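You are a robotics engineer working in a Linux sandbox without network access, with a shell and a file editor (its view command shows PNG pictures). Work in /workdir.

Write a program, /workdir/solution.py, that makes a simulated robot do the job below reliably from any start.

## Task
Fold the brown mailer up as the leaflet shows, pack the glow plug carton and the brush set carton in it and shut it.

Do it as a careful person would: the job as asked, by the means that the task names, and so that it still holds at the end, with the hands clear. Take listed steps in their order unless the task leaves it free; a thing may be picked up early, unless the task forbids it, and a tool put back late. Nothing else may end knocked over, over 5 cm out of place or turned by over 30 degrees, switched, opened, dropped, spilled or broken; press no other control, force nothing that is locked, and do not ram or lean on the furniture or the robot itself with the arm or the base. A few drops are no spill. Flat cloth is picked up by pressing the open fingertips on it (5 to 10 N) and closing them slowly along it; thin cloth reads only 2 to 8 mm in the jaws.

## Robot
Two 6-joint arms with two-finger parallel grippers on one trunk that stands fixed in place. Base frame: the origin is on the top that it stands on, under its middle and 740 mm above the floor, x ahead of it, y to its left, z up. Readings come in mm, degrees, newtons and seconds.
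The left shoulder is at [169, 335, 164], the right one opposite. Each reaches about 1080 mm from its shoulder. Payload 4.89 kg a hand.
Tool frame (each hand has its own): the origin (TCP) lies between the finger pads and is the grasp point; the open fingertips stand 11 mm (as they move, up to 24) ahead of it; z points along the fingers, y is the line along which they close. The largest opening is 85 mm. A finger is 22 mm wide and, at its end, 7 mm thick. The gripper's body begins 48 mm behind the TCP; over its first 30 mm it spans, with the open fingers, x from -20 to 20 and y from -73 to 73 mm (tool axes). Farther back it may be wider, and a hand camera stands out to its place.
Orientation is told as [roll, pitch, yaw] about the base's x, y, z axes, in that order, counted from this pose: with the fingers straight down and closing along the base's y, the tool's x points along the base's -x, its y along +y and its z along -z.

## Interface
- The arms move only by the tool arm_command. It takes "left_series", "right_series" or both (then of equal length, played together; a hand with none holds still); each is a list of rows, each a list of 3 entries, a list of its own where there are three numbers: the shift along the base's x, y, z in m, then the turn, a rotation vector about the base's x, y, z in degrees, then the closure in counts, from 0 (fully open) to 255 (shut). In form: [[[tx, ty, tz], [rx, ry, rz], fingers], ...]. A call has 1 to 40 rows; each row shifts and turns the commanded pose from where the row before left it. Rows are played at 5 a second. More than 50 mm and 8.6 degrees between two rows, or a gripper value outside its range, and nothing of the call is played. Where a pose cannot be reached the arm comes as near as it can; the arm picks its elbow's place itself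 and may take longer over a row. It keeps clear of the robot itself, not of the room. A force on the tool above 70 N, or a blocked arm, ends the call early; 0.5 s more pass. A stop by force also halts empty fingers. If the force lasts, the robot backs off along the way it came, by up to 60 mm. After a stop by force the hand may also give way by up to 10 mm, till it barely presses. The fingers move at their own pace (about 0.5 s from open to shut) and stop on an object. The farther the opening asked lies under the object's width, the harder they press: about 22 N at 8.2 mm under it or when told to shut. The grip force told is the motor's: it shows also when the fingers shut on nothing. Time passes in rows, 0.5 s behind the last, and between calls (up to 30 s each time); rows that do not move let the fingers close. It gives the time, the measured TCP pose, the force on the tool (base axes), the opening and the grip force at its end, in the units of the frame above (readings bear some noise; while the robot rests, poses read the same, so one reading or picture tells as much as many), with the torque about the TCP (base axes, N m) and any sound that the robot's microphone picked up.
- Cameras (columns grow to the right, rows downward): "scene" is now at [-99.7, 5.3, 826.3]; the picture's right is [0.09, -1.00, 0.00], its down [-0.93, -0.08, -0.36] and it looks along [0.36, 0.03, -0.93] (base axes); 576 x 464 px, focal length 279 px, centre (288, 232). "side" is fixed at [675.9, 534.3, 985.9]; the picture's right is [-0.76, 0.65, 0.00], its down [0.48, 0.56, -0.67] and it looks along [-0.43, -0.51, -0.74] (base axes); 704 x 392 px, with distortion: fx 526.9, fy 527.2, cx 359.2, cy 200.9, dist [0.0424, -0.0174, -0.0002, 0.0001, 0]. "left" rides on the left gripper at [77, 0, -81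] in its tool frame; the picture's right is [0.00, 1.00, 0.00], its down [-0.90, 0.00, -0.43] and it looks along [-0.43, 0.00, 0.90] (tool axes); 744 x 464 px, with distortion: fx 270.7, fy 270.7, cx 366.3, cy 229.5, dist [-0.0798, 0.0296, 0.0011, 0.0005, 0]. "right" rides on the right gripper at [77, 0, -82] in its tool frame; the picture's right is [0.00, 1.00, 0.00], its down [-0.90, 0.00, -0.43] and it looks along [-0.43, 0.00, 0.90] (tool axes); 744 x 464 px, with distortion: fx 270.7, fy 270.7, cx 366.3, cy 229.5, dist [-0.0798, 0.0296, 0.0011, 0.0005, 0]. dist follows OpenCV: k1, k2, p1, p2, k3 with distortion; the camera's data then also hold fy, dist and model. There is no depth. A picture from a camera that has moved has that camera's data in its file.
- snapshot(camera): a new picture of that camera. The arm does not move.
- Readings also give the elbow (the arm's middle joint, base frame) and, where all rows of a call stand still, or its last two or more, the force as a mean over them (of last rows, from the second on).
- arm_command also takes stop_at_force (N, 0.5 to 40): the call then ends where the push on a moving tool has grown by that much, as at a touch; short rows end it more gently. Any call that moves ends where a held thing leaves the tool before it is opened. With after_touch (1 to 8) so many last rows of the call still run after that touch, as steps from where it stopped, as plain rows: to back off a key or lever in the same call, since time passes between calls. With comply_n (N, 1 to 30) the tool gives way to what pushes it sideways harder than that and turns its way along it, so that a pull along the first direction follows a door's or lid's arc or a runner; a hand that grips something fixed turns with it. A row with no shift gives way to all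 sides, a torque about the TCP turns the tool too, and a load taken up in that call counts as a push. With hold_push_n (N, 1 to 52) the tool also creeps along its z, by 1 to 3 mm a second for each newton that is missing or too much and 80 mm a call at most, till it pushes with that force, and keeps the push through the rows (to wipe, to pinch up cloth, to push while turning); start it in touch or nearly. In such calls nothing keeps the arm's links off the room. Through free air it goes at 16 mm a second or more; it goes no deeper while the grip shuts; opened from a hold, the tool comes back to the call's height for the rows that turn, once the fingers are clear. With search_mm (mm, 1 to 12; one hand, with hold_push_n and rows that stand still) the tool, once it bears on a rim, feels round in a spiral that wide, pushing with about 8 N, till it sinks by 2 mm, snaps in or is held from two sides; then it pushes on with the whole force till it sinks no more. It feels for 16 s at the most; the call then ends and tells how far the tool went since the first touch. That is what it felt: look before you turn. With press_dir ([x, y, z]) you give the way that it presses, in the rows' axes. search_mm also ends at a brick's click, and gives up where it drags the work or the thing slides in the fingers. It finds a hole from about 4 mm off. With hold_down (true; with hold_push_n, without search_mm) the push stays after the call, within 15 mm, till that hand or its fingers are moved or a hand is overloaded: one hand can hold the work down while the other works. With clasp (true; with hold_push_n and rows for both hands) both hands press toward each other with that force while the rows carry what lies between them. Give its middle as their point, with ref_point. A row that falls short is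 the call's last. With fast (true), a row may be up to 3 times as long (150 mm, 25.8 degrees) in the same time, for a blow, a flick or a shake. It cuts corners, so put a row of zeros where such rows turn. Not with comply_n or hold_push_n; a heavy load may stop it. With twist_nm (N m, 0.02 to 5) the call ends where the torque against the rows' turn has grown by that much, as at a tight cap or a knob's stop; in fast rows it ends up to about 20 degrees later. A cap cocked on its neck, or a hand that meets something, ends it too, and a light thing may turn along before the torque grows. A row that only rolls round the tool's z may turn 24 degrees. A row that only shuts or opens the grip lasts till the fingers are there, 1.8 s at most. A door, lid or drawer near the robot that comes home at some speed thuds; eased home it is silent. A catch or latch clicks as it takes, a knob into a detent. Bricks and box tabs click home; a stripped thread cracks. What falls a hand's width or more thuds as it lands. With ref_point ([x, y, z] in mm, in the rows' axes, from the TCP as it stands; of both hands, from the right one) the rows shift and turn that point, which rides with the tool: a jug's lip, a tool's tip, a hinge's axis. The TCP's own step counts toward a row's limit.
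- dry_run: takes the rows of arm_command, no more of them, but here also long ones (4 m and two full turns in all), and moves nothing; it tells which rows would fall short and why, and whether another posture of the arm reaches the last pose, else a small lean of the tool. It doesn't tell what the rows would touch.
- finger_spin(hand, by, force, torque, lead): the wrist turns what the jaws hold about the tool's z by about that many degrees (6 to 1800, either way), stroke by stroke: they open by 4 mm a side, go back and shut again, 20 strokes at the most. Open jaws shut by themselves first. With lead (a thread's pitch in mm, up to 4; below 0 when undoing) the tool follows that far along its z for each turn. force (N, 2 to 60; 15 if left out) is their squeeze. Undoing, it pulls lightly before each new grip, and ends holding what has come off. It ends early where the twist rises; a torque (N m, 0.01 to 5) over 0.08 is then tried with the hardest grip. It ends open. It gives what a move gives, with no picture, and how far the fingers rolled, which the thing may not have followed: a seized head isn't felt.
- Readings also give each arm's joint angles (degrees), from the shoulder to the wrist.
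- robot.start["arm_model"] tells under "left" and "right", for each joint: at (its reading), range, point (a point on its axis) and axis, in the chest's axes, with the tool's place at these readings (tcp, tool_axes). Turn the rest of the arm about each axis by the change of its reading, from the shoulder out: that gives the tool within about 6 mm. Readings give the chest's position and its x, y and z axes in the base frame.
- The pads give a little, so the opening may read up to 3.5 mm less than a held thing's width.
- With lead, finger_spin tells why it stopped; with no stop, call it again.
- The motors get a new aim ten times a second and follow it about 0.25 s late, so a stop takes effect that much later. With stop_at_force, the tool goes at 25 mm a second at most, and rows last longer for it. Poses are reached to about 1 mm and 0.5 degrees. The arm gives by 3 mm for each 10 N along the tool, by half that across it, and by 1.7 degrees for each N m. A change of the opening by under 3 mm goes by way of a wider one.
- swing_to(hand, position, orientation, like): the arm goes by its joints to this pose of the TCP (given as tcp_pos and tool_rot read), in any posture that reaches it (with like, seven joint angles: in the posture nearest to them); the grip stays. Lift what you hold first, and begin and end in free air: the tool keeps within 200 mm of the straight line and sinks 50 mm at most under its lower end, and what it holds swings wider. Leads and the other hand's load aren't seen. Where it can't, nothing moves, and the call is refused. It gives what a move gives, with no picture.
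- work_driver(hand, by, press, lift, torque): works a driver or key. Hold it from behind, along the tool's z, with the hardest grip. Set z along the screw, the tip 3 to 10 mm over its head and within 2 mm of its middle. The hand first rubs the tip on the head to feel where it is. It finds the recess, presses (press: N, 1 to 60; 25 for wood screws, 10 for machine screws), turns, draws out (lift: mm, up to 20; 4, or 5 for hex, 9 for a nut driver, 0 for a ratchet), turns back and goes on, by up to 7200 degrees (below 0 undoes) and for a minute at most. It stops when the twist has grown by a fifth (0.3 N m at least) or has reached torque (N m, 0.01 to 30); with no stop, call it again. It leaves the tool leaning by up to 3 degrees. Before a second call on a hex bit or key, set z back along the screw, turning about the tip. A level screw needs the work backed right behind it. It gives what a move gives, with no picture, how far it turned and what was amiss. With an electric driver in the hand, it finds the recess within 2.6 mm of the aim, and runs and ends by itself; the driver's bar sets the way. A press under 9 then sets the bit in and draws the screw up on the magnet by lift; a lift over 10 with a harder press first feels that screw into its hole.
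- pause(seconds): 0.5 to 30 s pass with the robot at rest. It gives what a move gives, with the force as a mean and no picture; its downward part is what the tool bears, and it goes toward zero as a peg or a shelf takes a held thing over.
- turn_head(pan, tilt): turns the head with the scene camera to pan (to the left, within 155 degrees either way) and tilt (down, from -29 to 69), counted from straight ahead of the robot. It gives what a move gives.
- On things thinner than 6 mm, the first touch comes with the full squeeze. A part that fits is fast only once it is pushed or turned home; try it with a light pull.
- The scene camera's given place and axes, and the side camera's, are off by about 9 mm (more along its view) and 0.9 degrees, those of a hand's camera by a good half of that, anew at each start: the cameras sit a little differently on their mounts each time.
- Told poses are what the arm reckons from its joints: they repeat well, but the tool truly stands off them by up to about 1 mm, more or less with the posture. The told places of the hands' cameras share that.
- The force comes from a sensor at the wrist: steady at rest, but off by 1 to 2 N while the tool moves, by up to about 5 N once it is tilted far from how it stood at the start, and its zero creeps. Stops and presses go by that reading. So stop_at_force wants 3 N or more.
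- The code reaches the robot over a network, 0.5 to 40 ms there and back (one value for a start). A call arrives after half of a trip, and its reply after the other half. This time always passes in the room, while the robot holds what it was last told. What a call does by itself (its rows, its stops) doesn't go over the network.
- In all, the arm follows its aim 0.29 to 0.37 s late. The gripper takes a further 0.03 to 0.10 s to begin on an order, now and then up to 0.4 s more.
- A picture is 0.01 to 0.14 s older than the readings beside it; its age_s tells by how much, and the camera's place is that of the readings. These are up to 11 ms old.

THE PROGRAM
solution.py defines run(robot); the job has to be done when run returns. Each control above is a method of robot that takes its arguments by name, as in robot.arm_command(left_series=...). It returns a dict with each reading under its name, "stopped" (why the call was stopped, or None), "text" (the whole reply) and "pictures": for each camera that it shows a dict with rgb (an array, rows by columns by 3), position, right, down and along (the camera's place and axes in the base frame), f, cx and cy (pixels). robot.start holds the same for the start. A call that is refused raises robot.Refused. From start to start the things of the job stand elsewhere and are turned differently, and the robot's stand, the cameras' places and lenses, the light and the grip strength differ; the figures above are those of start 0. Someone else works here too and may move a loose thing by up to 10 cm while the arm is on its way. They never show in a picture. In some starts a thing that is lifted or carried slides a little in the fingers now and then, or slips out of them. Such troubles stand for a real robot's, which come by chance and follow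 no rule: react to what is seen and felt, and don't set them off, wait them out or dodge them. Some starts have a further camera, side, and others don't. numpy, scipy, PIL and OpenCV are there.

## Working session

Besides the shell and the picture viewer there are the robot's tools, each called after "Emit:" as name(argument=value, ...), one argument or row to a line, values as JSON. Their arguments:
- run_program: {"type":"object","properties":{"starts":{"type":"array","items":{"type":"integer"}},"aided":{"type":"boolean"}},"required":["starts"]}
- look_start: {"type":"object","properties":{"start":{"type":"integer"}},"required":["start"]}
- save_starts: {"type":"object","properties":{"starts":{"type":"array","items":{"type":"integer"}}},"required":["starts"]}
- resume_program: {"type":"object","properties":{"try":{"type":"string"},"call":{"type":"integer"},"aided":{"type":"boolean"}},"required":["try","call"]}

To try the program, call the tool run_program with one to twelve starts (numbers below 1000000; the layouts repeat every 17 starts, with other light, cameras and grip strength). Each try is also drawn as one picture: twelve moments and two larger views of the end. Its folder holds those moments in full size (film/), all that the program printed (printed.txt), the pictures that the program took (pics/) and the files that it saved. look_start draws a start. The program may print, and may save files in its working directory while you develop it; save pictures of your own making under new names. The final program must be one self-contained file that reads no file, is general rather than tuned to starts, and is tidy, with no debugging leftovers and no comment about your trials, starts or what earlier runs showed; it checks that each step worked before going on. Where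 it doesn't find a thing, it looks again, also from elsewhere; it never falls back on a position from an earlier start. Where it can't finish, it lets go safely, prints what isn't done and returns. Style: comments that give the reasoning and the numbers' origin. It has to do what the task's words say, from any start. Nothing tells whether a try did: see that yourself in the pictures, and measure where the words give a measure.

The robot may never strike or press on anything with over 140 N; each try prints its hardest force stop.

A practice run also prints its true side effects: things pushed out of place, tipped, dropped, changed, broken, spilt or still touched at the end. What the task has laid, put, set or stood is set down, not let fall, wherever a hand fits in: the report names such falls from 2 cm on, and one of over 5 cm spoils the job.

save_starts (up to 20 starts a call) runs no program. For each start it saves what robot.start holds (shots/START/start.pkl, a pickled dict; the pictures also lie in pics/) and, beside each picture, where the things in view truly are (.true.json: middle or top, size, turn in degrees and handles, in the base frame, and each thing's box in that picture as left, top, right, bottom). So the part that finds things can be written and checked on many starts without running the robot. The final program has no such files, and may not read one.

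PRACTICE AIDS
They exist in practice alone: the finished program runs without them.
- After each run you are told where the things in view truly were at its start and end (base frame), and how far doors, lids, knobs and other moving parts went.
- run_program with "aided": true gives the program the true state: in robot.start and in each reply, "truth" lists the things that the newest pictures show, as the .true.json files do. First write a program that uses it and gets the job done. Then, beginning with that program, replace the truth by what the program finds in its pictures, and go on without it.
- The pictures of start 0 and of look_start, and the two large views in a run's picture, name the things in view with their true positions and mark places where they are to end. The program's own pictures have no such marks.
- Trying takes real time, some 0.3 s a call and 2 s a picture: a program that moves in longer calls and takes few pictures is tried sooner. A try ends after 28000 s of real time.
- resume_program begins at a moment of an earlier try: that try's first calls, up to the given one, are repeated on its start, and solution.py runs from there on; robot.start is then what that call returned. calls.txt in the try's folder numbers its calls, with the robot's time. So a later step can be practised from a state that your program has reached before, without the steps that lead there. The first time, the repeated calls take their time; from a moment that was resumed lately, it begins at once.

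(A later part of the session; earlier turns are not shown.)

```bash
cd /workdir; cat src/a_geom.py src/b_arm.py
```

```text
import itertools
from collections import namedtuple

import cv2
import numpy as np
from scipy import ndimage, sparse
from scipy.sparse.csgraph import dijkstra
from scipy.spatial.transform import Rotation

# ---------------------------------------------------------------- geometry (mm, degrees)

HANDS = ('left', 'right')
OTHER = {'left': 'right', 'right': 'left'}
SIGN = {'left': 1, 'right': -1}
UP = np.array([0., 0., 1.])


def vec(*values):
    return np.array(values, float)


def sind(a):
    return np.sin(np.radians(a))


def cosd(a):
    return np.cos(np.radians(a))


def atand(y, x):
    return np.degrees(np.arctan2(y, x))


def wrap(a):
    return (a + 180) % 360 - 180


def dot(a, b):
    return np.einsum('...i,...i', a, b)


def norm(a):
    return np.sqrt(dot(a, a))


def heading(a):
    return np.stack([cosd(a), sind(a), np.zeros(np.shape(a))], -1)


def turn(rotvec):
    return Rotation.from_rotvec(rotvec, degrees=True).as_matrix()


def steps(first, last, most):
    """Evenly spaced values from first to last, at most `most` apart."""
    return np.linspace(first, last, int(np.ceil(abs(last - first) / most)) + 1)


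# A hand's pose: the TCP, the azimuth on which its camera stands, its lean from the vertical
# (a level vector, in degrees, towards where the wrist goes) and the opening.
Pose = namedtuple('Pose', 'tcp cam lean w')


def tool_axes(cam, lean):
    return turn(np.cross(UP, lean)) @ np.stack([heading(cam), heading(cam - 90), -UP], 1)


def tip_length(w):
    """How far the fingertips stand ahead of the TCP: they swing on links, 11 open to 24 shut."""
    return np.sqrt(57.15 ** 2 - (w / 2 - 5.6) ** 2) - 33.25


class Frame:
    """A frame on the table. With s = -1 its Y is mirrored, so one recipe serves both sides."""

    def __init__(self, x, y, angle, s=1):
        self.origin, self.angle, self.s = vec(x, y, 0), angle, s
        self.place = vec(x, y, angle)
        self.axes = np.stack([heading(angle), s * heading(angle + 90), UP], 1)

    def side(self, s):
        return Frame(*self.place, s)

    def world(self, points):
        return self.origin + np.asarray(points, float) @ self.axes.T

    def local(self, points):
        return (np.asarray(points, float) - self.origin) @ self.axes

    def tip(self, point, cam, w=0, lean=(0, 0), off=(0, 0)):
        """The pose with the fingertips' middle, or the spot `off` from it (tool x, y), at point."""
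        cam, lean = self.angle + self.s * cam, self.axes @ vec(*lean, 0)
        spot = vec(off[0], self.s * off[1], tip_length(w))
        return Pose(self.world(point) - tool_axes(cam, lean) @ spot, cam, lean, w)


HERE = np.zeros((1, 3))


def carried(places, points):
    """The points of a frame, for that frame at each of the places (x, y, angle)."""
    (x, y, angle), (u, v, z) = places.T[..., None], np.asarray(points, float).T
    return np.stack([x + u * cosd(angle) - v * sind(angle), y + u * sind(angle) + v * cosd(angle), z + 0 * x], -1)


def withdrawn(pose, by):
    """The pose drawn back along the fingers."""
    return pose._replace(tcp=pose.tcp - by * tool_axes(pose.cam, pose.lean)[:, 2])


def raised(pose, by):
    return pose._replace(tcp=pose.tcp + by * UP)


# ---------------------------------------------------------------- the mailer
# The blank as measured in pictures of it. Origin: middle of the base, X towards the lid.

CARD = 3.0
Panel = namedtuple('Panel', 'parent hinge azimuth outline')


def make_panels():
    def whole(half):
        return half + [(x, -y) for x, y in half[::-1]]

    panels = {
        'base': Panel(None, None, None, whole([(-54, 90.5), (54, 90.5)])),
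        'front': Panel('base', (-54, 0), 180, whole([(-119, 87), (-54, 87)])),
        'back': Panel('base', (54, 0), 0, whole([(54, 87), (119, 87)])),
        'lid': Panel('back', (119, 0), 0, whole([(119, 80), (224, 80)])),
        'tuck': Panel('lid', (224, 0), 0, whole([(224, 74.5), (270, 74.5), (282, 60)]))}
    ear = [(57.5, 87), (116.5, 87), (115, 113), (101, 137.5), (57.5, 137.5)]
    wing = [(122, 80), (125, 95), (136, 114), (165, 135), (198, 135), (217, 80)]
    for s in (1, -1):
        for name, parent, outline in (
                ('front ear', 'front', [(-x, y) for x, y in ear]),
                ('back ear', 'back', ear),
                ('wing', 'lid', wing),
                ('outer', 'base', [(-55.5, 90.5), (55.5, 90.5), (55.5, 155.5), (-55.5, 155.5)]),
                ('top', ('outer', s), [(-55.5, 155.5), (55.5, 155.5), (51.5, 162), (-51.5, 162)]),
                ('inner', ('top', s), [(-51.5, 162), (51.5, 162), (49, 226), (-49, 226)])):
            panels[name, s] = Panel(parent, (0, s * outline[0][1]), s * 90, [(x, s * y) for x, y in outline])
    return panels


PANELS = make_panels()


def placed(folds):
    """Each panel's rotation and shift in the mailer's frame, for these fold angles."""
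    places = {'base': (np.eye(3), np.zeros(3))}
    for name, panel in PANELS.items():
        if panel.parent:
            fold = turn(np.cross(heading(panel.azimuth), UP) * folds.get(name, 0))
            hinge = vec(*panel.hinge, CARD / 2)
            rotation, shift = places[panel.parent]
            places[name] = rotation @ fold, rotation @ (hinge - fold @ hinge) + shift
    return places


def rim_points(outline, spacing):
    """Points round a flat outline, and the outward normal at each."""
    points, normals = [], []
    corners = np.array([(*corner, 0) for corner in outline], float)
    for a, b in zip(corners, np.roll(corners, -1, 0)):
        count = int(np.ceil(norm(b - a) / spacing))
        normal = np.cross(b - a, UP) / norm(b - a)
        points += [a + (b - a) * (i + 0.5) / count for i in range(count)]
        normals += [normal * np.sign(normal @ (a - corners.mean(0)))] * count
    return np.array(points), np.array(normals)


def card_points(folds):
    """Corners and edge points of all panels, in the mailer's frame."""
    return np.vstack([np.vstack([rim_points(PANELS[name].outline, 45)[0], np.pad(PANELS[name].outline, ((0, 0), (0, 1)))])
                      @ rotation.T + shift for name, (rotation, shift) in placed(folds).items()])
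# ---------------------------------------------------------------- the arms' reach
# Link lengths as robot.start['arm_model'] gives them; the radii wrap the links.

ARM_BASE = vec(60, -420, 164)
LINK_RADII = vec(70, 60, 52, 58, 42, 42, 42, 42, 20, 20, 13, 13)
MAST = (np.array([[(0, 0, 0), (-60, 0, 85), (-10, 0, 100)]], float),
        np.array([[(0, 0, 50), (25, 0, 85), (-165, 0, 700)]], float), vec(45, 30, 24))
Posture = namedtuple('Posture', 'pan elbow roll links')


def posture(hand, pose, places=HERE):
    """The arm's elbow-up posture for the pose, carried to each of the places; its links as capsules."""
    mirror = vec(1, -SIGN[hand], 1)
    axes = tool_axes(pose.cam, pose.lean)
    tcp, ahead, aside = np.moveaxis(carried(places, pose.tcp + np.array([0 * UP, axes[:, 2], axes[:, 0]])) * mirror, 1, 0)
    tz, tx = ahead - tcp, aside - tcp
    base, flange = ARM_BASE + 0 * tcp, tcp - 242 * tz
    d = flange - base
    pan = atand(d[:, 1], d[:, 0]) - np.degrees(np.arcsin(np.minimum(1, 134 / norm(d[:, :2]))))
    out, across = heading(pan), heading(pan + 90)
    link = np.cross(tz, across)
    link /= norm(link)[:, None]
    wrist2 = flange - 100 * link
    wrist1 = wrist2 - 127 * across
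    x, z = dot(wrist1 - base, out), (wrist1 - base)[:, 2]
    bend = np.degrees(np.arccos(np.clip((x * x + z * z - 425 ** 2 - 392 ** 2) / (2 * 425 * 392), -1, 1)))
    rise = (atand(x, z) - atand(392 * sind(bend), 425 + 392 * cosd(bend)))[:, None]
    elbow = base + 425 * (sind(rise) * out + cosd(rise) * UP)
    ty, half = np.cross(tz, tx), pose.w / 2
    knuckles, camera = tcp - 62 * tz, tcp - 90 * tz + 77 * tx
    ends = [(base - 164 * UP, base), (base, base + 150 * across),
            (base + 138 * across, elbow + 138 * across), (elbow, elbow + 150 * across),
            (elbow + 7 * across, wrist1), (wrist1 - 10 * across, wrist2),
            (wrist2 - 15 * link, flange), (flange - 15 * tz, tcp - 100 * tz),
            (knuckles - (42 + half / 4) * ty, knuckles + (42 + half / 4) * ty),
            (camera - 10 * ty, camera + 10 * ty),
            (tcp + half * ty + 10 * tz, tcp + (half + 15) * ty - 35 * tz),
            (tcp - half * ty + 10 * tz, tcp - (half + 15) * ty - 35 * tz)]
    first, last = (np.stack(end, 1) * mirror for end in zip(*ends))
    roll = atand(dot(np.cross(tx, link), tz), -dot(link, tx))
    return Posture(-SIGN[hand] * pan, bend, roll, (first, last, LINK_RADII))


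def gap(one, other):
    """The least distance between two sets of capsules."""
    u, v = (one[1] - one[0])[:, :, None], (other[1] - other[0])[:, None]
    w = one[0][:, :, None] - other[0][:, None]
    uu, uv, vv, uw, vw = dot(u, u) + 1e-6, dot(u, v), dot(v, v) + 1e-6, dot(u, w), dot(v, w)
    t = np.clip((uv * vw - vv * uw) / (uu * vv - uv * uv + 1e-6), 0, 1)
    k = np.clip((uv * t + vw) / vv, 0, 1)
    t = np.clip((uv * k - uw) / uu, 0, 1)
    return (norm(w + t[..., None] * u - k[..., None] * v) - one[2][:, None] - other[2]).min((1, 2))


def ball_gap(points, links):
    """The least distance between points and a set of capsules."""
    along, offset = (links[1] - links[0])[:, None], points[:, :, None] - links[0][:, None]
    share = np.clip(dot(offset, along) / dot(along, along), 0, 1)
    return (norm(offset - share[..., None] * along) - links[2]).min((1, 2))


# ---------------------------------------------------------------- moving the hands

class Trouble(Exception):
    """A step did not go as meant."""


def blend(a, b, t):
    return Pose(*[p + (q - p) * t for p, q in zip(a[:3], b[:3])], b.w)


def unwound(hand, pose):
    """The wrist cannot roll the camera through the way the arm points: count it from there."""
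    pan = posture(hand, pose).pan[0]
    return pose._replace(cam=pan + (pose.cam - pan) % 360)


def sampled(hand, way, step, swing):
    """The poses along a way, no more than step mm and swing degrees apart."""
    way = [unwound(hand, pose) for pose in way]
    path = []
    for a, b in zip(way, way[1:]):
        turned = np.hypot(b.cam - a.cam, norm(b.lean - a.lean))
        count = int(max(1, np.ceil(max(norm(b.tcp - a.tcp) / step, turned / swing) - 1e-6)))
        path += [blend(a, b, i / count) for i in range(1, count + 1)]
    return path


class Hands:
    def __init__(self, robot):
        self.robot, self.reading = robot, robot.start
        self.heard = ''
        self.opening = {h: 0 if self.reading[h + '_finger_force'] > 5 else self.width(h) for h in HANDS}
        self.aim = {h: self.pose(h) for h in HANDS}

    def width(self, hand):
        return self.reading[hand + '_gripper_width']

    def force(self, hand):
        return vec(*self.reading[hand + '_force'])

    def axes(self, hand):
        told = Rotation.from_euler('xyz', self.reading[hand + '_tool_rot'], degrees=True)
        return told.as_matrix() @ np.diag([-1., 1, -1])

    def pose(self, hand):
        axes = self.axes(hand)
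        back = -axes[:, 2]
        level = vec(back[0], back[1], 0)
        lean = level * atand(norm(level), back[2]) / max(norm(level), 1e-9)
        camera = turn(-np.cross(UP, lean)) @ axes[:, 0]
        return Pose(vec(*self.reading[hand + '_tcp_pos']), atand(camera[1], camera[0]), lean, self.opening[hand])

    def fingertips(self, hand):
        return self.pose(hand).tcp + tip_length(self.width(hand)) * self.axes(hand)[:, 2]

    def play(self, hand, path, **options):
        """One call through these poses. Rows count from the last aim, from which a loaded arm gives way."""
        last = self.aim[hand]
        rows = []
        for pose in path:
            change = tool_axes(pose.cam, pose.lean) @ tool_axes(last.cam, last.lean).T
            rows.append([((pose.tcp - last.tcp) / 1000).tolist(),
                         Rotation.from_matrix(change).as_rotvec(degrees=True).tolist(),
                         int(round(255 * (1 - pose.w / 85.2)))])
            last = pose
        self.reading = self.robot.arm_command(**{hand + '_series': rows}, **options)
        self.heard += self.reading['text']
        self.opening[hand] = last.w
        self.aim[hand] = last
        stopped = self.reading['stopped']
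        if stopped or 'measured one' in self.reading['text']:
            # Both arms now count from where they stand, so a hand that was pressing must press anew.
            pressed, self.aim = self.aim[OTHER[hand]], {h: self.pose(h) for h in HANDS}
            if norm(pressed.tcp - self.aim[OTHER[hand]].tcp) > 2.5:
                self.play(OTHER[hand], [pressed])
        return stopped

    def move(self, hand, *way, step=45, swing=8.2):
        """Go through the poses. A call also ends when something comes off the fingers: then go on."""
        path = sampled(hand, [self.aim[hand], *way], step, swing)
        for _ in range(8):
            part, path = path[:40], path[40:]
            stopped = self.play(hand, part)
            if stopped:
                if 'left the tool' not in stopped:
                    raise Trouble(f'the {hand} arm was stopped: {stopped}')
                here = self.pose(hand)
                nearest = int(np.argmin([norm(pose.tcp - here.tcp) for pose in part]))
                path = sampled(hand, [here, part[nearest]], step, swing) + part[nearest + 1:] + path
            if not path:
                return
        raise Trouble(f'the {hand} arm keeps stopping')

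    def feel(self, hand, pose, force):
        """Go slowly towards the pose; True if the hand touched something on the way."""
        path = sampled(hand, [self.aim[hand], pose], 5, 8.2)
        return bool(self.play(hand, path, stop_at_force=force))

    def grip(self, hand, w):
        self.move(hand, self.aim[hand]._replace(w=w))

    def settle(self, hand):
        """For a hand in free air: count from where it is, which takes out any lasting lag."""
        self.aim[hand] = self.pose(hand)

    def wait(self, seconds):
        self.reading = self.robot.pause(seconds=seconds)
```

```bash
cd /workdir; cat src/c_moves.py
```

```text
# ---------------------------------------------------------------- the hand movements of each fold
# All are given in the mailer's frame, with the working hand on its +Y side.

# A crease springs back to 0.6 of the angle at which it was held for some seconds, so each is
# held at about 152 degrees to stand square afterwards. Only the tuck is spared that: the lid has
# no latch and stays shut by the friction of the tuck, which must keep its spring.
DWELL = 6
STANDING = {'front': 88, 'back': 88, 'tuck': 35}
EARS = ('back ear', 'front ear')
FLAP = ('outer', 'top', 'inner')
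EDGE = {'front': 65, 'tuck': 58}


def rest_pose(hand):
    """Out of the other arm's way, leaning so that the camera sees the work past the fingers."""
    return Pose(vec(300, SIGN[hand] * 330, 300), -SIGN[hand] * 90, vec(0, SIGN[hand] * 35, 0), 0)


def idle_poses(hand):
    """At rest, or swung outwards so that the other arm can reach in beside this one's foot."""
    s = SIGN[hand]
    return [rest_pose(hand)] + [Pose(vec(60, s * 420, 380) + 370 * heading(s * a), s * (a + 200), 0 * UP, 0) for a in (0, 55, 110)]


def against(f, panel, folds, point, cam, lean=(0, 0)):
    """The shut fingertips (22 x 14 mm) laid against the outside of a panel, at this flat point."""
    rotation, shift = placed(folds)[panel]
    outward = -rotation[:, 2]
    along = outward @ tool_axes(cam, vec(*lean, 0))
    reach = 11 * abs(along[0]) + 7 * abs(along[1]) + 12 * max(0, along[2])
    return f.tip(rotation @ vec(*point, 0) + shift + reach * outward, cam, 0, lean)


def edge_pose(f, panel, y, cam, u, a=0):
    """The side of the shut fingertips at u from the hinge of a panel's free edge that stands at angle a."""
    hinge, azimuth = {'front': (-54, 180), 'tuck': (224, 0)}[panel]
    out = heading(azimuth)
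    point = vec(hinge, y, CARD / 2) + (u * cosd(a) + 1.8 * sind(a)) * out + (u * sind(a) - 1.8 * cosd(a)) * UP
    return f.tip(point, cam, 0, a / 5 * out[:2], off=(-11 * np.sign(cosd(cam - azimuth)), 0))


# The blank's inner corners, where a fingertip cannot slide off, and the way into each.
NOOKS = (((236, 82.5), 225), ((67.5, 145.5), 225), ((-67.5, 145.5), 315))


def push_way(f, nook, direction, length, cam):
    """Shoving the flat blank by an inner corner, the fingertips just clear of the table."""
    spot, inward = vec(*nook[0], 1.2), heading(nook[1])
    start = f.tip(spot - 9 * inward, cam)
    return [raised(start, 40), start, f.tip(spot, cam), f.tip(spot + length * heading(direction), cam)]


def edge_hold(f, panel, y):
    """On the base, in line with the push on that edge, leaning away from it."""
    return f.tip((35, y, CARD), 90, 0, (4, 0)) if panel == 'front' else f.tip((-25, y, CARD), 90, 0, (-12, 0))


def front_grip(f, front, y, w=0):
    """Pinching the front wall as it stands."""
    return f.tip((-54 - 28 * cosd(front), y, CARD / 2 + 28 * sind(front)), 90, w, (front - 90, 0))


def tuck_grip(f, back, y, w=0):
    """Pinching the tuck upright, with the lid and the back wall raised as one by `back`."""
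    return f.tip((54 + 170 * cosd(back), y, 16 + 170 * sind(back)), 90, w)


def flap_hold(f, y):
    """On the far side flap, beyond the ears, so that a wall can lie over the base."""
    return f.tip((0, y, CARD), -90, 60, (0, (y + 205) * -0.6))


def back_sweep(f, cam):
    def at(a, r):
        return against(f, 'back', {'back': a}, (54 + r, 35), cam)
    start = f.tip((250, 35, 70), cam)
    there = [raised(start, 130), start] + [at(a, 156) for a in steps(38, 128, 8)]
    there += [at(128, 100), at(130, 50), at(142, 50), at(154, 50)]
    back = [at(140, 50), at(128, 50), at(126, 156)] + [at(a, 156) for a in steps(118, 78, 8)]
    return there, back + [raised(back[-1], 70)]


def front_sweep(f, cam):
    def at(a):
        return against(f, 'front', {'front': a}, (-54 - 50, 35), cam, (-15, 0))
    start = f.tip((-132, 35, 10), cam, 0, (-15, 0))
    there = [withdrawn(start, 90), start] + [at(a) for a in steps(35, 154, 10)]
    return there, [at(a) for a in (135, 115, 95, 75)] + [withdrawn(at(70), 60)]


def ear_sweep(f, ear):
    x, lean = (82, (-18, 42)) if ear == 'back ear' else (-80, (-8, 25))

    def at(a):
        return against(f, (ear, 1), {**STANDING, (ear, 1): a}, (x, 127), 180, lean)
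    start = f.tip((np.sign(x) * 92, 150, 28), 180, 0, lean)
    there = [withdrawn(start, 70), start] + [at(a) for a in steps(-25, 153, 12)]
    return there, [at(a) for a in (135, 115, 95, 75)] + [withdrawn(at(70), 70)]


def wing_sweep(f):
    lean = (-32, 35)

    def at(a):
        return against(f, ('wing', 1), {**STANDING, ('wing', 1): a}, (164, 122), 180, lean)
    start = f.tip((88, 130, 112), 180, 0, lean)
    there = [withdrawn(start, 90), start] + [at(a) for a in steps(-20, 153, 12)]
    return there, [at(a) for a in (135, 115, 95, 75)] + [withdrawn(at(70), 70)]


def clamp_pose(f, z=CARD, w=0, tilt=0):
    """Pinching the front wall down at its foot; tilt rocks the mailer about its far side."""
    arm = vec(0, 40.5, z)
    return f.tip(vec(-54, -90.5, 0) + turn(vec(tilt, 0, 0)) @ arm, -90, w, (0, -tilt))


def clamp_way(f):
    """In from the front, where the knuckles pass the tuck."""
    return [f.tip((-90, -50, 130), -90, 32), f.tip((-75, -50, 82), -90, 32), clamp_pose(f, 76, 32), clamp_pose(f, 8, 32)]


def roll_way(f):
    """One finger raises the side flap, tips it over the ears and draws it down inside, the other
    backing the wall. It keeps its place on the card: dragged inwards, a fingertip folds up."""
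    def at(y, z, w=30, lean=20, back=7):
        return f.tip((-20, y, z), 180, w, (-6, lean), off=(0, -w / 2 - back))

    def about(y, z, a, r):
        """The spot r from the hinge (y, z) on the outside of card that stands at angle a."""
        return y + r * cosd(a) + 1.5 * sind(a), z + r * sind(a) - 1.5 * cosd(a)
    enter = [at(245, 110, 0), at(245, 13, 0), at(219, 13, 0)]
    rise = [at(83 + 136 * cosd(a), 136 * sind(a) - 20, 0 if a < 35 else 30) for a in steps(16, 65, 7)]
    rise += [at(*about(90.5, 1.5, a, r)) for a, r in ((72, 108), (80, 103), (88, 100))]
    tip = [at(*about(90.5, 66.5, a, 34), 30, 29 - a / 10) for a in steps(100, 160, 15)]
    tip += [at(*about(84, 67, a, 20.5), w, lean, 0)
            for a, w, lean in ((170, 30, 12), (185, 30, 12), (200, 30, 11), (215, 30, 9), (232, 30, 6))]
    home = [lock_pose(f, 42, 30, 10, 81), lock_pose(f, 34, 34, 22, 80), lock_pose(f, 26, 34, 35, 80)]
    home += [lock_pose(f, z, w, 35, y) for z, w, y in ((26, 27, 83), (27.5, 20, 85), (29, 13, 86.5), (31, 0, 87.3))]
    return enter, rise, tip, home


def lock_pose(f, z, w, lean=35, y=87.3):
    """Astride the side wall, leaning so far that the palm meets its top before the fingertips meet the base."""
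    return f.tip((-21 + 1.5 * lean, y, z), 180, w, (-lean, 0))


def nudge_way(f):
    """A fingertip behind the wing rocks the back wall forward: it then settles at its most upright."""
    return [f.tip((x, 108, z), 180) for x, z in ((105, 215), (105, 135), (56, 135), (100, 135), (100, 215))]


def rim_hold(f):
    """On the outer half of the far side wall's top, outside the wing's path."""
    return f.tip((5, -92, 68), -90, 0, (0, -15), off=(-3, 0))


def fork_pose(f, lid, tuck, w=38, hinge=(53, 66.5)):
    """Fingers astride the lid's front corner: one sets the lid's angle, one the tuck's."""
    lean = np.interp(lid, (0, 55, 80), (24, -8, 0))
    corner = vec(*hinge) + 105 * vec(-sind(lid), cosd(lid))
    normals = np.array([(cosd(a), sind(a)) for a in (lid, lid + tuck)])
    across = normals @ vec(cosd(lean), -sind(lean))
    x, z = np.linalg.solve(normals, normals @ corner + CARD / 2 - across * vec(w, -w) / 2)
    return f.tip((x, 0, z), 90, w, (lean, 0))


Carton = namedtuple('Carton', 'name colour size')
CARTONS = (Carton('glow plug carton', 'yellow', vec(110, 52, 18)), Carton('brush set carton', 'blue', vec(78, 48, 19)))


def carton_grasp(f, carton, cam, lean, shut=False):
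    """Across the carton's width, the fingertips 7 mm over the table; f has X along the carton."""
    open_ = f.tip((0, 0, 7 + 11 * sind(abs(lean))), cam, carton.size[1], (lean, 0))
    return open_._replace(w=0 if shut else carton.size[1] + 24)


def pack_pose(f, carton, cam, lean, z):
    """The grasp, for a carton whose underside is at z, lying along the box. The hand tips forward
    a little so that its knuckles pass the lid."""
    held = carton_grasp(Frame(0, 0, 90), carton, cam, lean)
    axes = tool_axes(held.cam, held.lean)
    tips = held.tcp + tip_length(carton.size[1]) * axes[:, 2] + vec(-2, 0, z)
    return f.tip(tips, held.cam, carton.size[1], (-6, lean))._replace(w=0)


# What each step asks of the arms, for the planner: the holding hand's pose, and telling poses of
# the working hand, each with the folds that the mailer has then.

def front_edge_needs(f, folds, y, cam):
    return edge_hold(f, 'front', y), [(edge_pose(f, 'front', y, cam, 73), folds),
                                      (edge_pose(f, 'front', y, cam, 65, 80), {**folds, 'front': 80})]


def tuck_edge_needs(f, folds, y, cam):
    return edge_hold(f, 'tuck', y), [(edge_pose(f, 'tuck', y, cam, 66), folds),
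                                     (tuck_grip(f, 0, y, 60), {**folds, 'tuck': 90}),
                                     (tuck_grip(f, 75, y), {**folds, 'back': 75, 'tuck': 15})]


def back_needs(f, folds, y, cam):
    there = back_sweep(f, cam)[0]
    return flap_hold(f, y), [(there[i], {**folds, 'back': a}) for i, a in ((1, 42), (8, 83), (14, 128), (-1, 154))]


def front_needs(f, folds, y, cam):
    there = front_sweep(f, cam)[0]
    return flap_hold(f, y), [(there[1], folds), (there[-1], {**folds, 'front': 154})]


def side_needs(f, folds):
    enter, rise, tip, home = roll_way(f)
    poses = [way[i] for way in (ear_sweep(f, EARS[0])[0], ear_sweep(f, EARS[1])[0], wing_sweep(f)[0]) for i in (1, 9, -1)]
    poses += [enter[1], tip[4], home[0], lock_pose(f, 1, 0)]
    return clamp_pose(f), [(pose, folds) for pose in poses] + [(rise[4], {**folds, ('outer', 1): 45})]


def pack_needs(f, folds):
    return None, [(pack_pose(f, CARTONS[0], cam, 0, z), folds) for cam, z in ((0, 15), (0, 110))]


def shut_needs(f, folds):
    return rim_hold(f), [(fork_pose(f, lid, 115), {**folds, 'lid': lid, 'tuck': 115}) for lid in (0, 55, 80)]


def front_grip_needs(f, folds, y):
    return None, [(front_grip(f, np.clip(folds['front'], 55, 90), y, 30), folds)]


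def tuck_grip_needs(f, folds, y):
    return None, [(tuck_grip(f, folds['back'], y, 30), folds)]


OPTIONS = {front_edge_needs: [(y, cam) for y in (0, 45, -45) for cam in (180, 0)],
           tuck_edge_needs: [(y, cam) for y in (0, 42, -42) for cam in (0, 180)],
           back_needs: [(y, cam) for y in (-205, -175) for cam in (90, -90)],
           front_needs: [(y, cam) for y in (-205, -175) for cam in (90, -90)],
           side_needs: [()], pack_needs: [()], shut_needs: [()],
           front_grip_needs: [(0,), (50,), (-50,)], tuck_grip_needs: [(0,)]}
```

```bash
cd /workdir; cat src/f_job.py
```

```text
# ---------------------------------------------------------------- the job

LID_RAISED = {'back': 42, 'tuck': 35}


class Job:
    def __init__(self, robot):
        self.robot, self.hands = robot, Hands(robot)
        self.frame, self.folds, self.planner, self.cartons = None, {}, None, {}

    # ------------------------------------------------------------ looking

    def view(self, camera):
        picture = self.robot.snapshot(camera=camera)['pictures'][camera]
        links = [posture(hand, self.hands.pose(hand)).links for hand in HANDS] + [MAST]
        return View(camera, picture, [np.concatenate([part[i][0] if i < 2 else part[i] for part in links]) for i in range(3)])

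    def look(self):
        self.robot.snapshot(camera='scene')
        self.frame = self.robot.f
        for name in ('front', 'back', 'tuck'):
            if name in self.folds and name in self.robot.folds:
                self.folds[name] = round(self.robot.folds[name])
        for carton in CARTONS:
            t = self.robot.truth.get(carton.name)
            if t:
                self.cartons[carton.name] = vec(*t['centre'][:2], t['yaw'])

    def footprint(self, carton):
        corners = [carton.size * vec(a, b, 0) / 2 for a in (1, -1) for b in (1, -1)]
        return filled(Frame(*self.cartons[carton.name]).world(corners))

    def arrange(self, without=None):
        self.planner.room.arrange([self.footprint(c) for c in CARTONS if c.name in self.cartons and c is not without])

    def survey(self):
        self.robot.turn_head(pan=0, tilt=69)
        views = [self.view('scene')]
        for hand in HANDS:
            here = self.hands.pose(hand)
            self.hands.move(hand, here._replace(tcp=vec(*here.tcp[:2], 380)))
        for hand in sorted(HANDS, key=lambda h: -SIGN[h] * self.hands.pose(h).tcp[1]):
            self.hands.move(hand, raised(rest_pose(hand), 80), rest_pose(hand))
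        views += [self.view(camera) for camera in ('scene', *HANDS)]
        self.look()
        blank = [filled(self.frame.world(np.pad(panel.outline, ((0, 0), (0, 1))))) for panel in PANELS.values()]
        self.planner = Planner(Room(views, np.any(blank + [self.footprint(c) for c in CARTONS], 0)))

    # ------------------------------------------------------------ getting about

    def travel(self, hand, pose, heights=(275, 350, 440)):
        hands = self.hands
        hands.settle(hand)
        points = self.frame.world(card_points(self.folds))
        hands.move(hand, *self.planner.route(hand, hands.pose(hand), pose, hands.pose(OTHER[hand]), points[points[:, 2] > 12], heights))
        if norm(hands.pose(hand).tcp - pose.tcp) > 6:
            raise Trouble(f'the {hand} arm cannot get where it should')

    def retire(self, hand, pose=None):
        pose = pose or rest_pose(hand)
        if norm(self.hands.pose(hand).tcp - pose.tcp) > 10:
            self.travel(hand, pose)

    def hold(self, hand, pose, force):
        """The arm gives by 1 mm for 3 N, so it goes on pressing while the other works."""
        self.travel(hand, withdrawn(pose, 120))
        self.hands.move(hand, withdrawn(pose, 15), withdrawn(pose, 4), raised(pose, -force / 3))

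    def let_go(self, hand):
        self.hands.move(hand, withdrawn(self.hands.pose(hand), 120))
        self.retire(hand)

    def prepare(self, step, then=None):
        """Slide the mailer to a fit place for the step, if need be. Returns the way to do it."""
        for _ in range(4):
            step = step._replace(folds=dict(self.folds))
            way = self.planner.ways(step, self.frame)[0]
            if way.margin >= ENOUGH:
                break
            handle = front_grip_needs if 'front' in self.folds else tuck_grip_needs
            slide = self.planner.slide(handle, step, then, self.frame)
            if not slide:
                break
            self.slide(handle, *slide)
            self.look()
        print(step.needs.__name__, way, self.frame.place)
        if way.margin < -3:
            raise Trouble('no place was found where the arms can do the next step')
        return way.hand, self.frame.side(way.s), way.option

    def slide(self, handle, grip, places):
        hands, hand = self.hands, grip.hand
        print('slide', grip, np.array(places).round().tolist())

        def at(place, w):
            return handle(Frame(*place, grip.s), self.folds, *grip.option)[1][0][0]._replace(w=w)
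        self.travel(hand, withdrawn(at(places[0], 38), 70))
        hands.move(hand, at(places[0], 38), step=25)
        hands.grip(hand, 0)
        path = [place for a, b in zip(places, places[1:]) for place in between(a, b, int(effort(a, b) / 22) + 2)[1:]]
        hands.move(hand, *[raised(at(place, 0), 1.5) for place in path], step=30)
        hands.move(hand, at(places[-1], 0))
        hands.grip(hand, 30)
        hands.move(hand, withdrawn(at(places[-1], 30), 70), step=25)
        self.frame = Frame(*places[-1])
        self.retire(hand)

    # ------------------------------------------------------------ the cartons

    def pick(self, carton, hand, idle, option):
        hands = self.hands
        self.retire(OTHER[hand], idle)
        grasp = carton_grasp(Frame(*self.cartons[carton.name]), carton, *option)
        self.travel(hand, raised(grasp, 90), (275, 200, 130, 350))
        hands.move(hand, raised(grasp, 25), grasp, step=30)
        hands.grip(hand, 0)
        if abs(hands.width(hand) - carton.size[1] + 1.5) > 5:
            raise Trouble(f'the {carton.name} is not in the fingers')

    def park(self, carton):
        hands, place = self.hands, self.cartons[carton.name]
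        if aloofness(place) > 30:
            return
        self.arrange(carton)
        plan = self.planner.parking(carton, place)
        print('park', carton.name, place, plan and (plan[0], plan[1].tcp, *plan[2:]))
        if plan:
            hand, idle, option, spot = plan
            self.pick(carton, hand, idle, option)
            down = carton_grasp(Frame(*spot), carton, *option, shut=True)
            self.travel(hand, raised(down, 8), (62, 130))
            hands.move(hand, raised(down, 0.5))
            hands.grip(hand, carton.size[1] + 24)
            hands.move(hand, raised(hands.pose(hand), 90))
            self.cartons[carton.name] = spot
            self.retire(hand)
            self.retire(OTHER[hand])
            self.look()

    def pack(self, carton, floor):
        hands = self.hands
        self.arrange(carton)
        _, hand, idle, option = self.planner.grasps(carton, self.cartons[carton.name], (0, 15, -15))[0]
        self.arrange()
        _, f, _ = self.prepare(Step(pack_needs, None, hands=(hand,)), Step(shut_needs, self.folds))
        self.arrange(carton)
        self.pick(carton, hand, idle, option)
        del self.cartons[carton.name]
        cam = 0 if f.s == 1 else 180
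        f = f.side(1)
        self.travel(hand, raised(pack_pose(f, carton, cam, option[1] * (1 if cam == option[0] else -1), floor), 0)._replace(
            tcp=pack_pose(Frame(*f.world((-60, 0, 0))[:2], f.angle), carton, cam, option[1], 100).tcp), (150, 275))

    # ------------------------------------------------------------ the walls

    def lift_edge(self, hand, f, panel, y, cam, top=80):
        """Press a fingertip's side against the card's edge and take it up by friction."""
        hands, length = self.hands, EDGE[panel]

        def at(u, a=0):
            return edge_pose(f, panel, y, cam, u, a)
        outward = at(1).tcp - at(0).tcp
        self.travel(hand, raised(at(length + 8), 100))
        hands.move(hand, raised(at(length + 8), 12))
        free = hands.force(hand)
        hands.move(hand, at(length + 8), step=6)
        if (hands.force(hand) - free)[2] > 7:
            raise Trouble(f'the fingers came down on the {panel} instead of beside it')
        u = length - 3.5
        for _ in range(6):
            hands.move(hand, at(u), step=5)
            push = (hands.force(hand) - free) @ outward
            if push > 11:
                break
            u -= min((13.5 - push) / 2.8, 3)
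        else:
            raise Trouble(f'the edge of the {panel} was not felt')
        u += (push - 14) / 2.8
        hands.move(hand, *[at(u - 1.5 * a / top, 0.96 * a) for a in (3, 7, 12, 18, *steps(25, top, 7.5))])
        if norm(hands.force(hand) - free) < 1.5:
            raise Trouble(f'the {panel} slipped off the fingers')
        hands.wait(2)
        hands.move(hand, at(u + 12, top), at(u + 30, top))

    def raise_front(self, then):
        hand, f, (y, cam) = self.prepare(Step(front_edge_needs, None), then)
        self.hold(OTHER[hand], edge_hold(f, 'front', y), 24)
        self.lift_edge(hand, f, 'front', y, cam)
        self.folds['front'] = 45
        self.retire(hand)
        self.let_go(OTHER[hand])
        self.look()

    def raise_lid(self, then):
        """The tuck, stood up and pinched, is the handle: lid and back wall rise as one."""
        hands = self.hands
        hand, f, (y, cam) = self.prepare(Step(tuck_edge_needs, None), then)
        self.hold(OTHER[hand], edge_hold(f, 'tuck', y), 24)
        self.lift_edge(hand, f, 'tuck', y, cam)
        closing = [f.tip((220 + w / 2, y, 16), 90, w) for w in (62, 48, 34, 20, 8)]
        self.travel(hand, raised(closing[0], 70), (110, 200))
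        self.look()
        hands.move(hand, *closing, tuck_grip(f, 0, y), step=20)
        hands.move(hand, *[tuck_grip(f, a, y) for a in steps(0, 75, 7.5)])
        hands.wait(3)
        self.look()
        hands.move(hand, *[tuck_grip(f, a, y) for a in steps(68, 44, 8)])
        hands.move(hand, tuck_grip(f, 44, y, 30), raised(tuck_grip(f, 44, y, 30), 70), step=25)
        self.folds.update(LID_RAISED)
        self.retire(hand)
        self.let_go(OTHER[hand])
        self.look()

    def sweep(self, hand, there, back):
        self.travel(hand, there[0])
        self.hands.move(hand, there[1])
        self.hands.move(hand, *there[2:], step=25)
        self.hands.wait(DWELL)
        self.robot.snapshot(camera='scene')
        self.hands.move(hand, *back, step=30)

    def square_wall(self, wall, then):
        hand, f, (y, cam) = self.prepare(Step({'back': back_needs, 'front': front_needs}[wall], None), then)
        self.hold(OTHER[hand], flap_hold(f, y), 20)
        self.sweep(hand, *{'back': back_sweep, 'front': front_sweep}[wall](f, cam))
        self.folds[wall] = 88
        self.retire(hand)
        self.let_go(OTHER[hand])
        self.look()

    def stand_walls(self):
        hands = self.hands
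        edges = [Step(needs, {}) for needs in (tuck_edge_needs, front_edge_needs)]
        for _ in range(5):
            tuck, front = (self.planner.ways(step, self.frame)[0].margin for step in edges)
            push = max(tuck, front) < ENOUGH and self.planner.push(self.frame, edges)
            if not push:
                break
            hand, way = push
            print('push', hand, self.frame.local(way[2].tcp), way[3].tcp - way[2].tcp, shoved(self.frame, self.frame.local(way[2].tcp), way[3].tcp - way[2].tcp))
            self.travel(hand, way[0])
            hands.move(hand, *way[1:], raised(way[-1], 40), step=12)
            self.retire(hand)
            self.look()
        half = {'front': 45, **LID_RAISED}
        if tuck >= min(front, ENOUGH):
            self.raise_lid(None)
            self.raise_front(Step(back_needs, half))
        else:
            self.raise_front(None)
            self.raise_lid(Step(back_needs, half))
        self.square_wall('back', Step(front_needs, {**half, 'back': 88}))
        self.square_wall('front', Step(side_needs, STANDING))

    # ------------------------------------------------------------ the sides

    def close_side(self, sides):
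        hands = self.hands
        hand, f, _ = self.prepare(Step(side_needs, None, sides))
        holder, way = OTHER[hand], clamp_way(f)
        self.travel(holder, way[0])
        hands.move(holder, *way[1:], step=25)
        hands.grip(holder, 0)
        hands.move(holder, clamp_pose(f, 8), clamp_pose(f, -2), step=4)
        for ear in EARS:
            self.sweep(hand, *ear_sweep(f, ear))
            self.folds[ear, f.s] = 90
        self.roll(hand, f)
        self.folds.update({(name, f.s): 90 for name in FLAP})
        self.sweep(hand, *wing_sweep(f))
        self.folds['wing', f.s] = 90
        self.retire(hand)
        hands.move(holder, clamp_pose(f, 8), *way[::-1], step=25)
        self.retire(holder)
        self.look()
        return f.s

    def roll(self, hand, f):
        hands, holder = self.hands, OTHER[hand]
        enter, rise, tip, home = roll_way(f)
        hands.move(holder, clamp_pose(f, 8), clamp_pose(f, 8, 0, 8), step=4, swing=2)
        self.robot.snapshot(camera='scene')
        self.travel(hand, enter[0])
        hands.move(hand, *enter[1:], step=20)
        hands.move(holder, clamp_pose(f, 8), clamp_pose(f, -4), step=4, swing=2)
        hands.move(hand, *rise, step=20)
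        hands.move(hand, *tip, step=10)
        self.robot.snapshot(camera='scene')
        hands.heard = ''
        hands.move(hand, *home[:3], step=10, swing=5)
        hands.move(hand, *home[3:], step=1.5)
        self.robot.snapshot(camera='scene')
        for z, step in ((12, 4), (6, 2), (1, 2)):
            hands.move(hand, lock_pose(f, z, 0), step=step)
        print('clicks', hands.heard.count('click'))
        hands.move(hand, lock_pose(f, 16, 0), lock_pose(f, 16, 30), lock_pose(f, 45, 30, 15), lock_pose(f, 100, 30, 6))
        if hands.heard.count('click') < 2:
            self.robot.snapshot(camera='scene')
            raise Trouble('no click')
```

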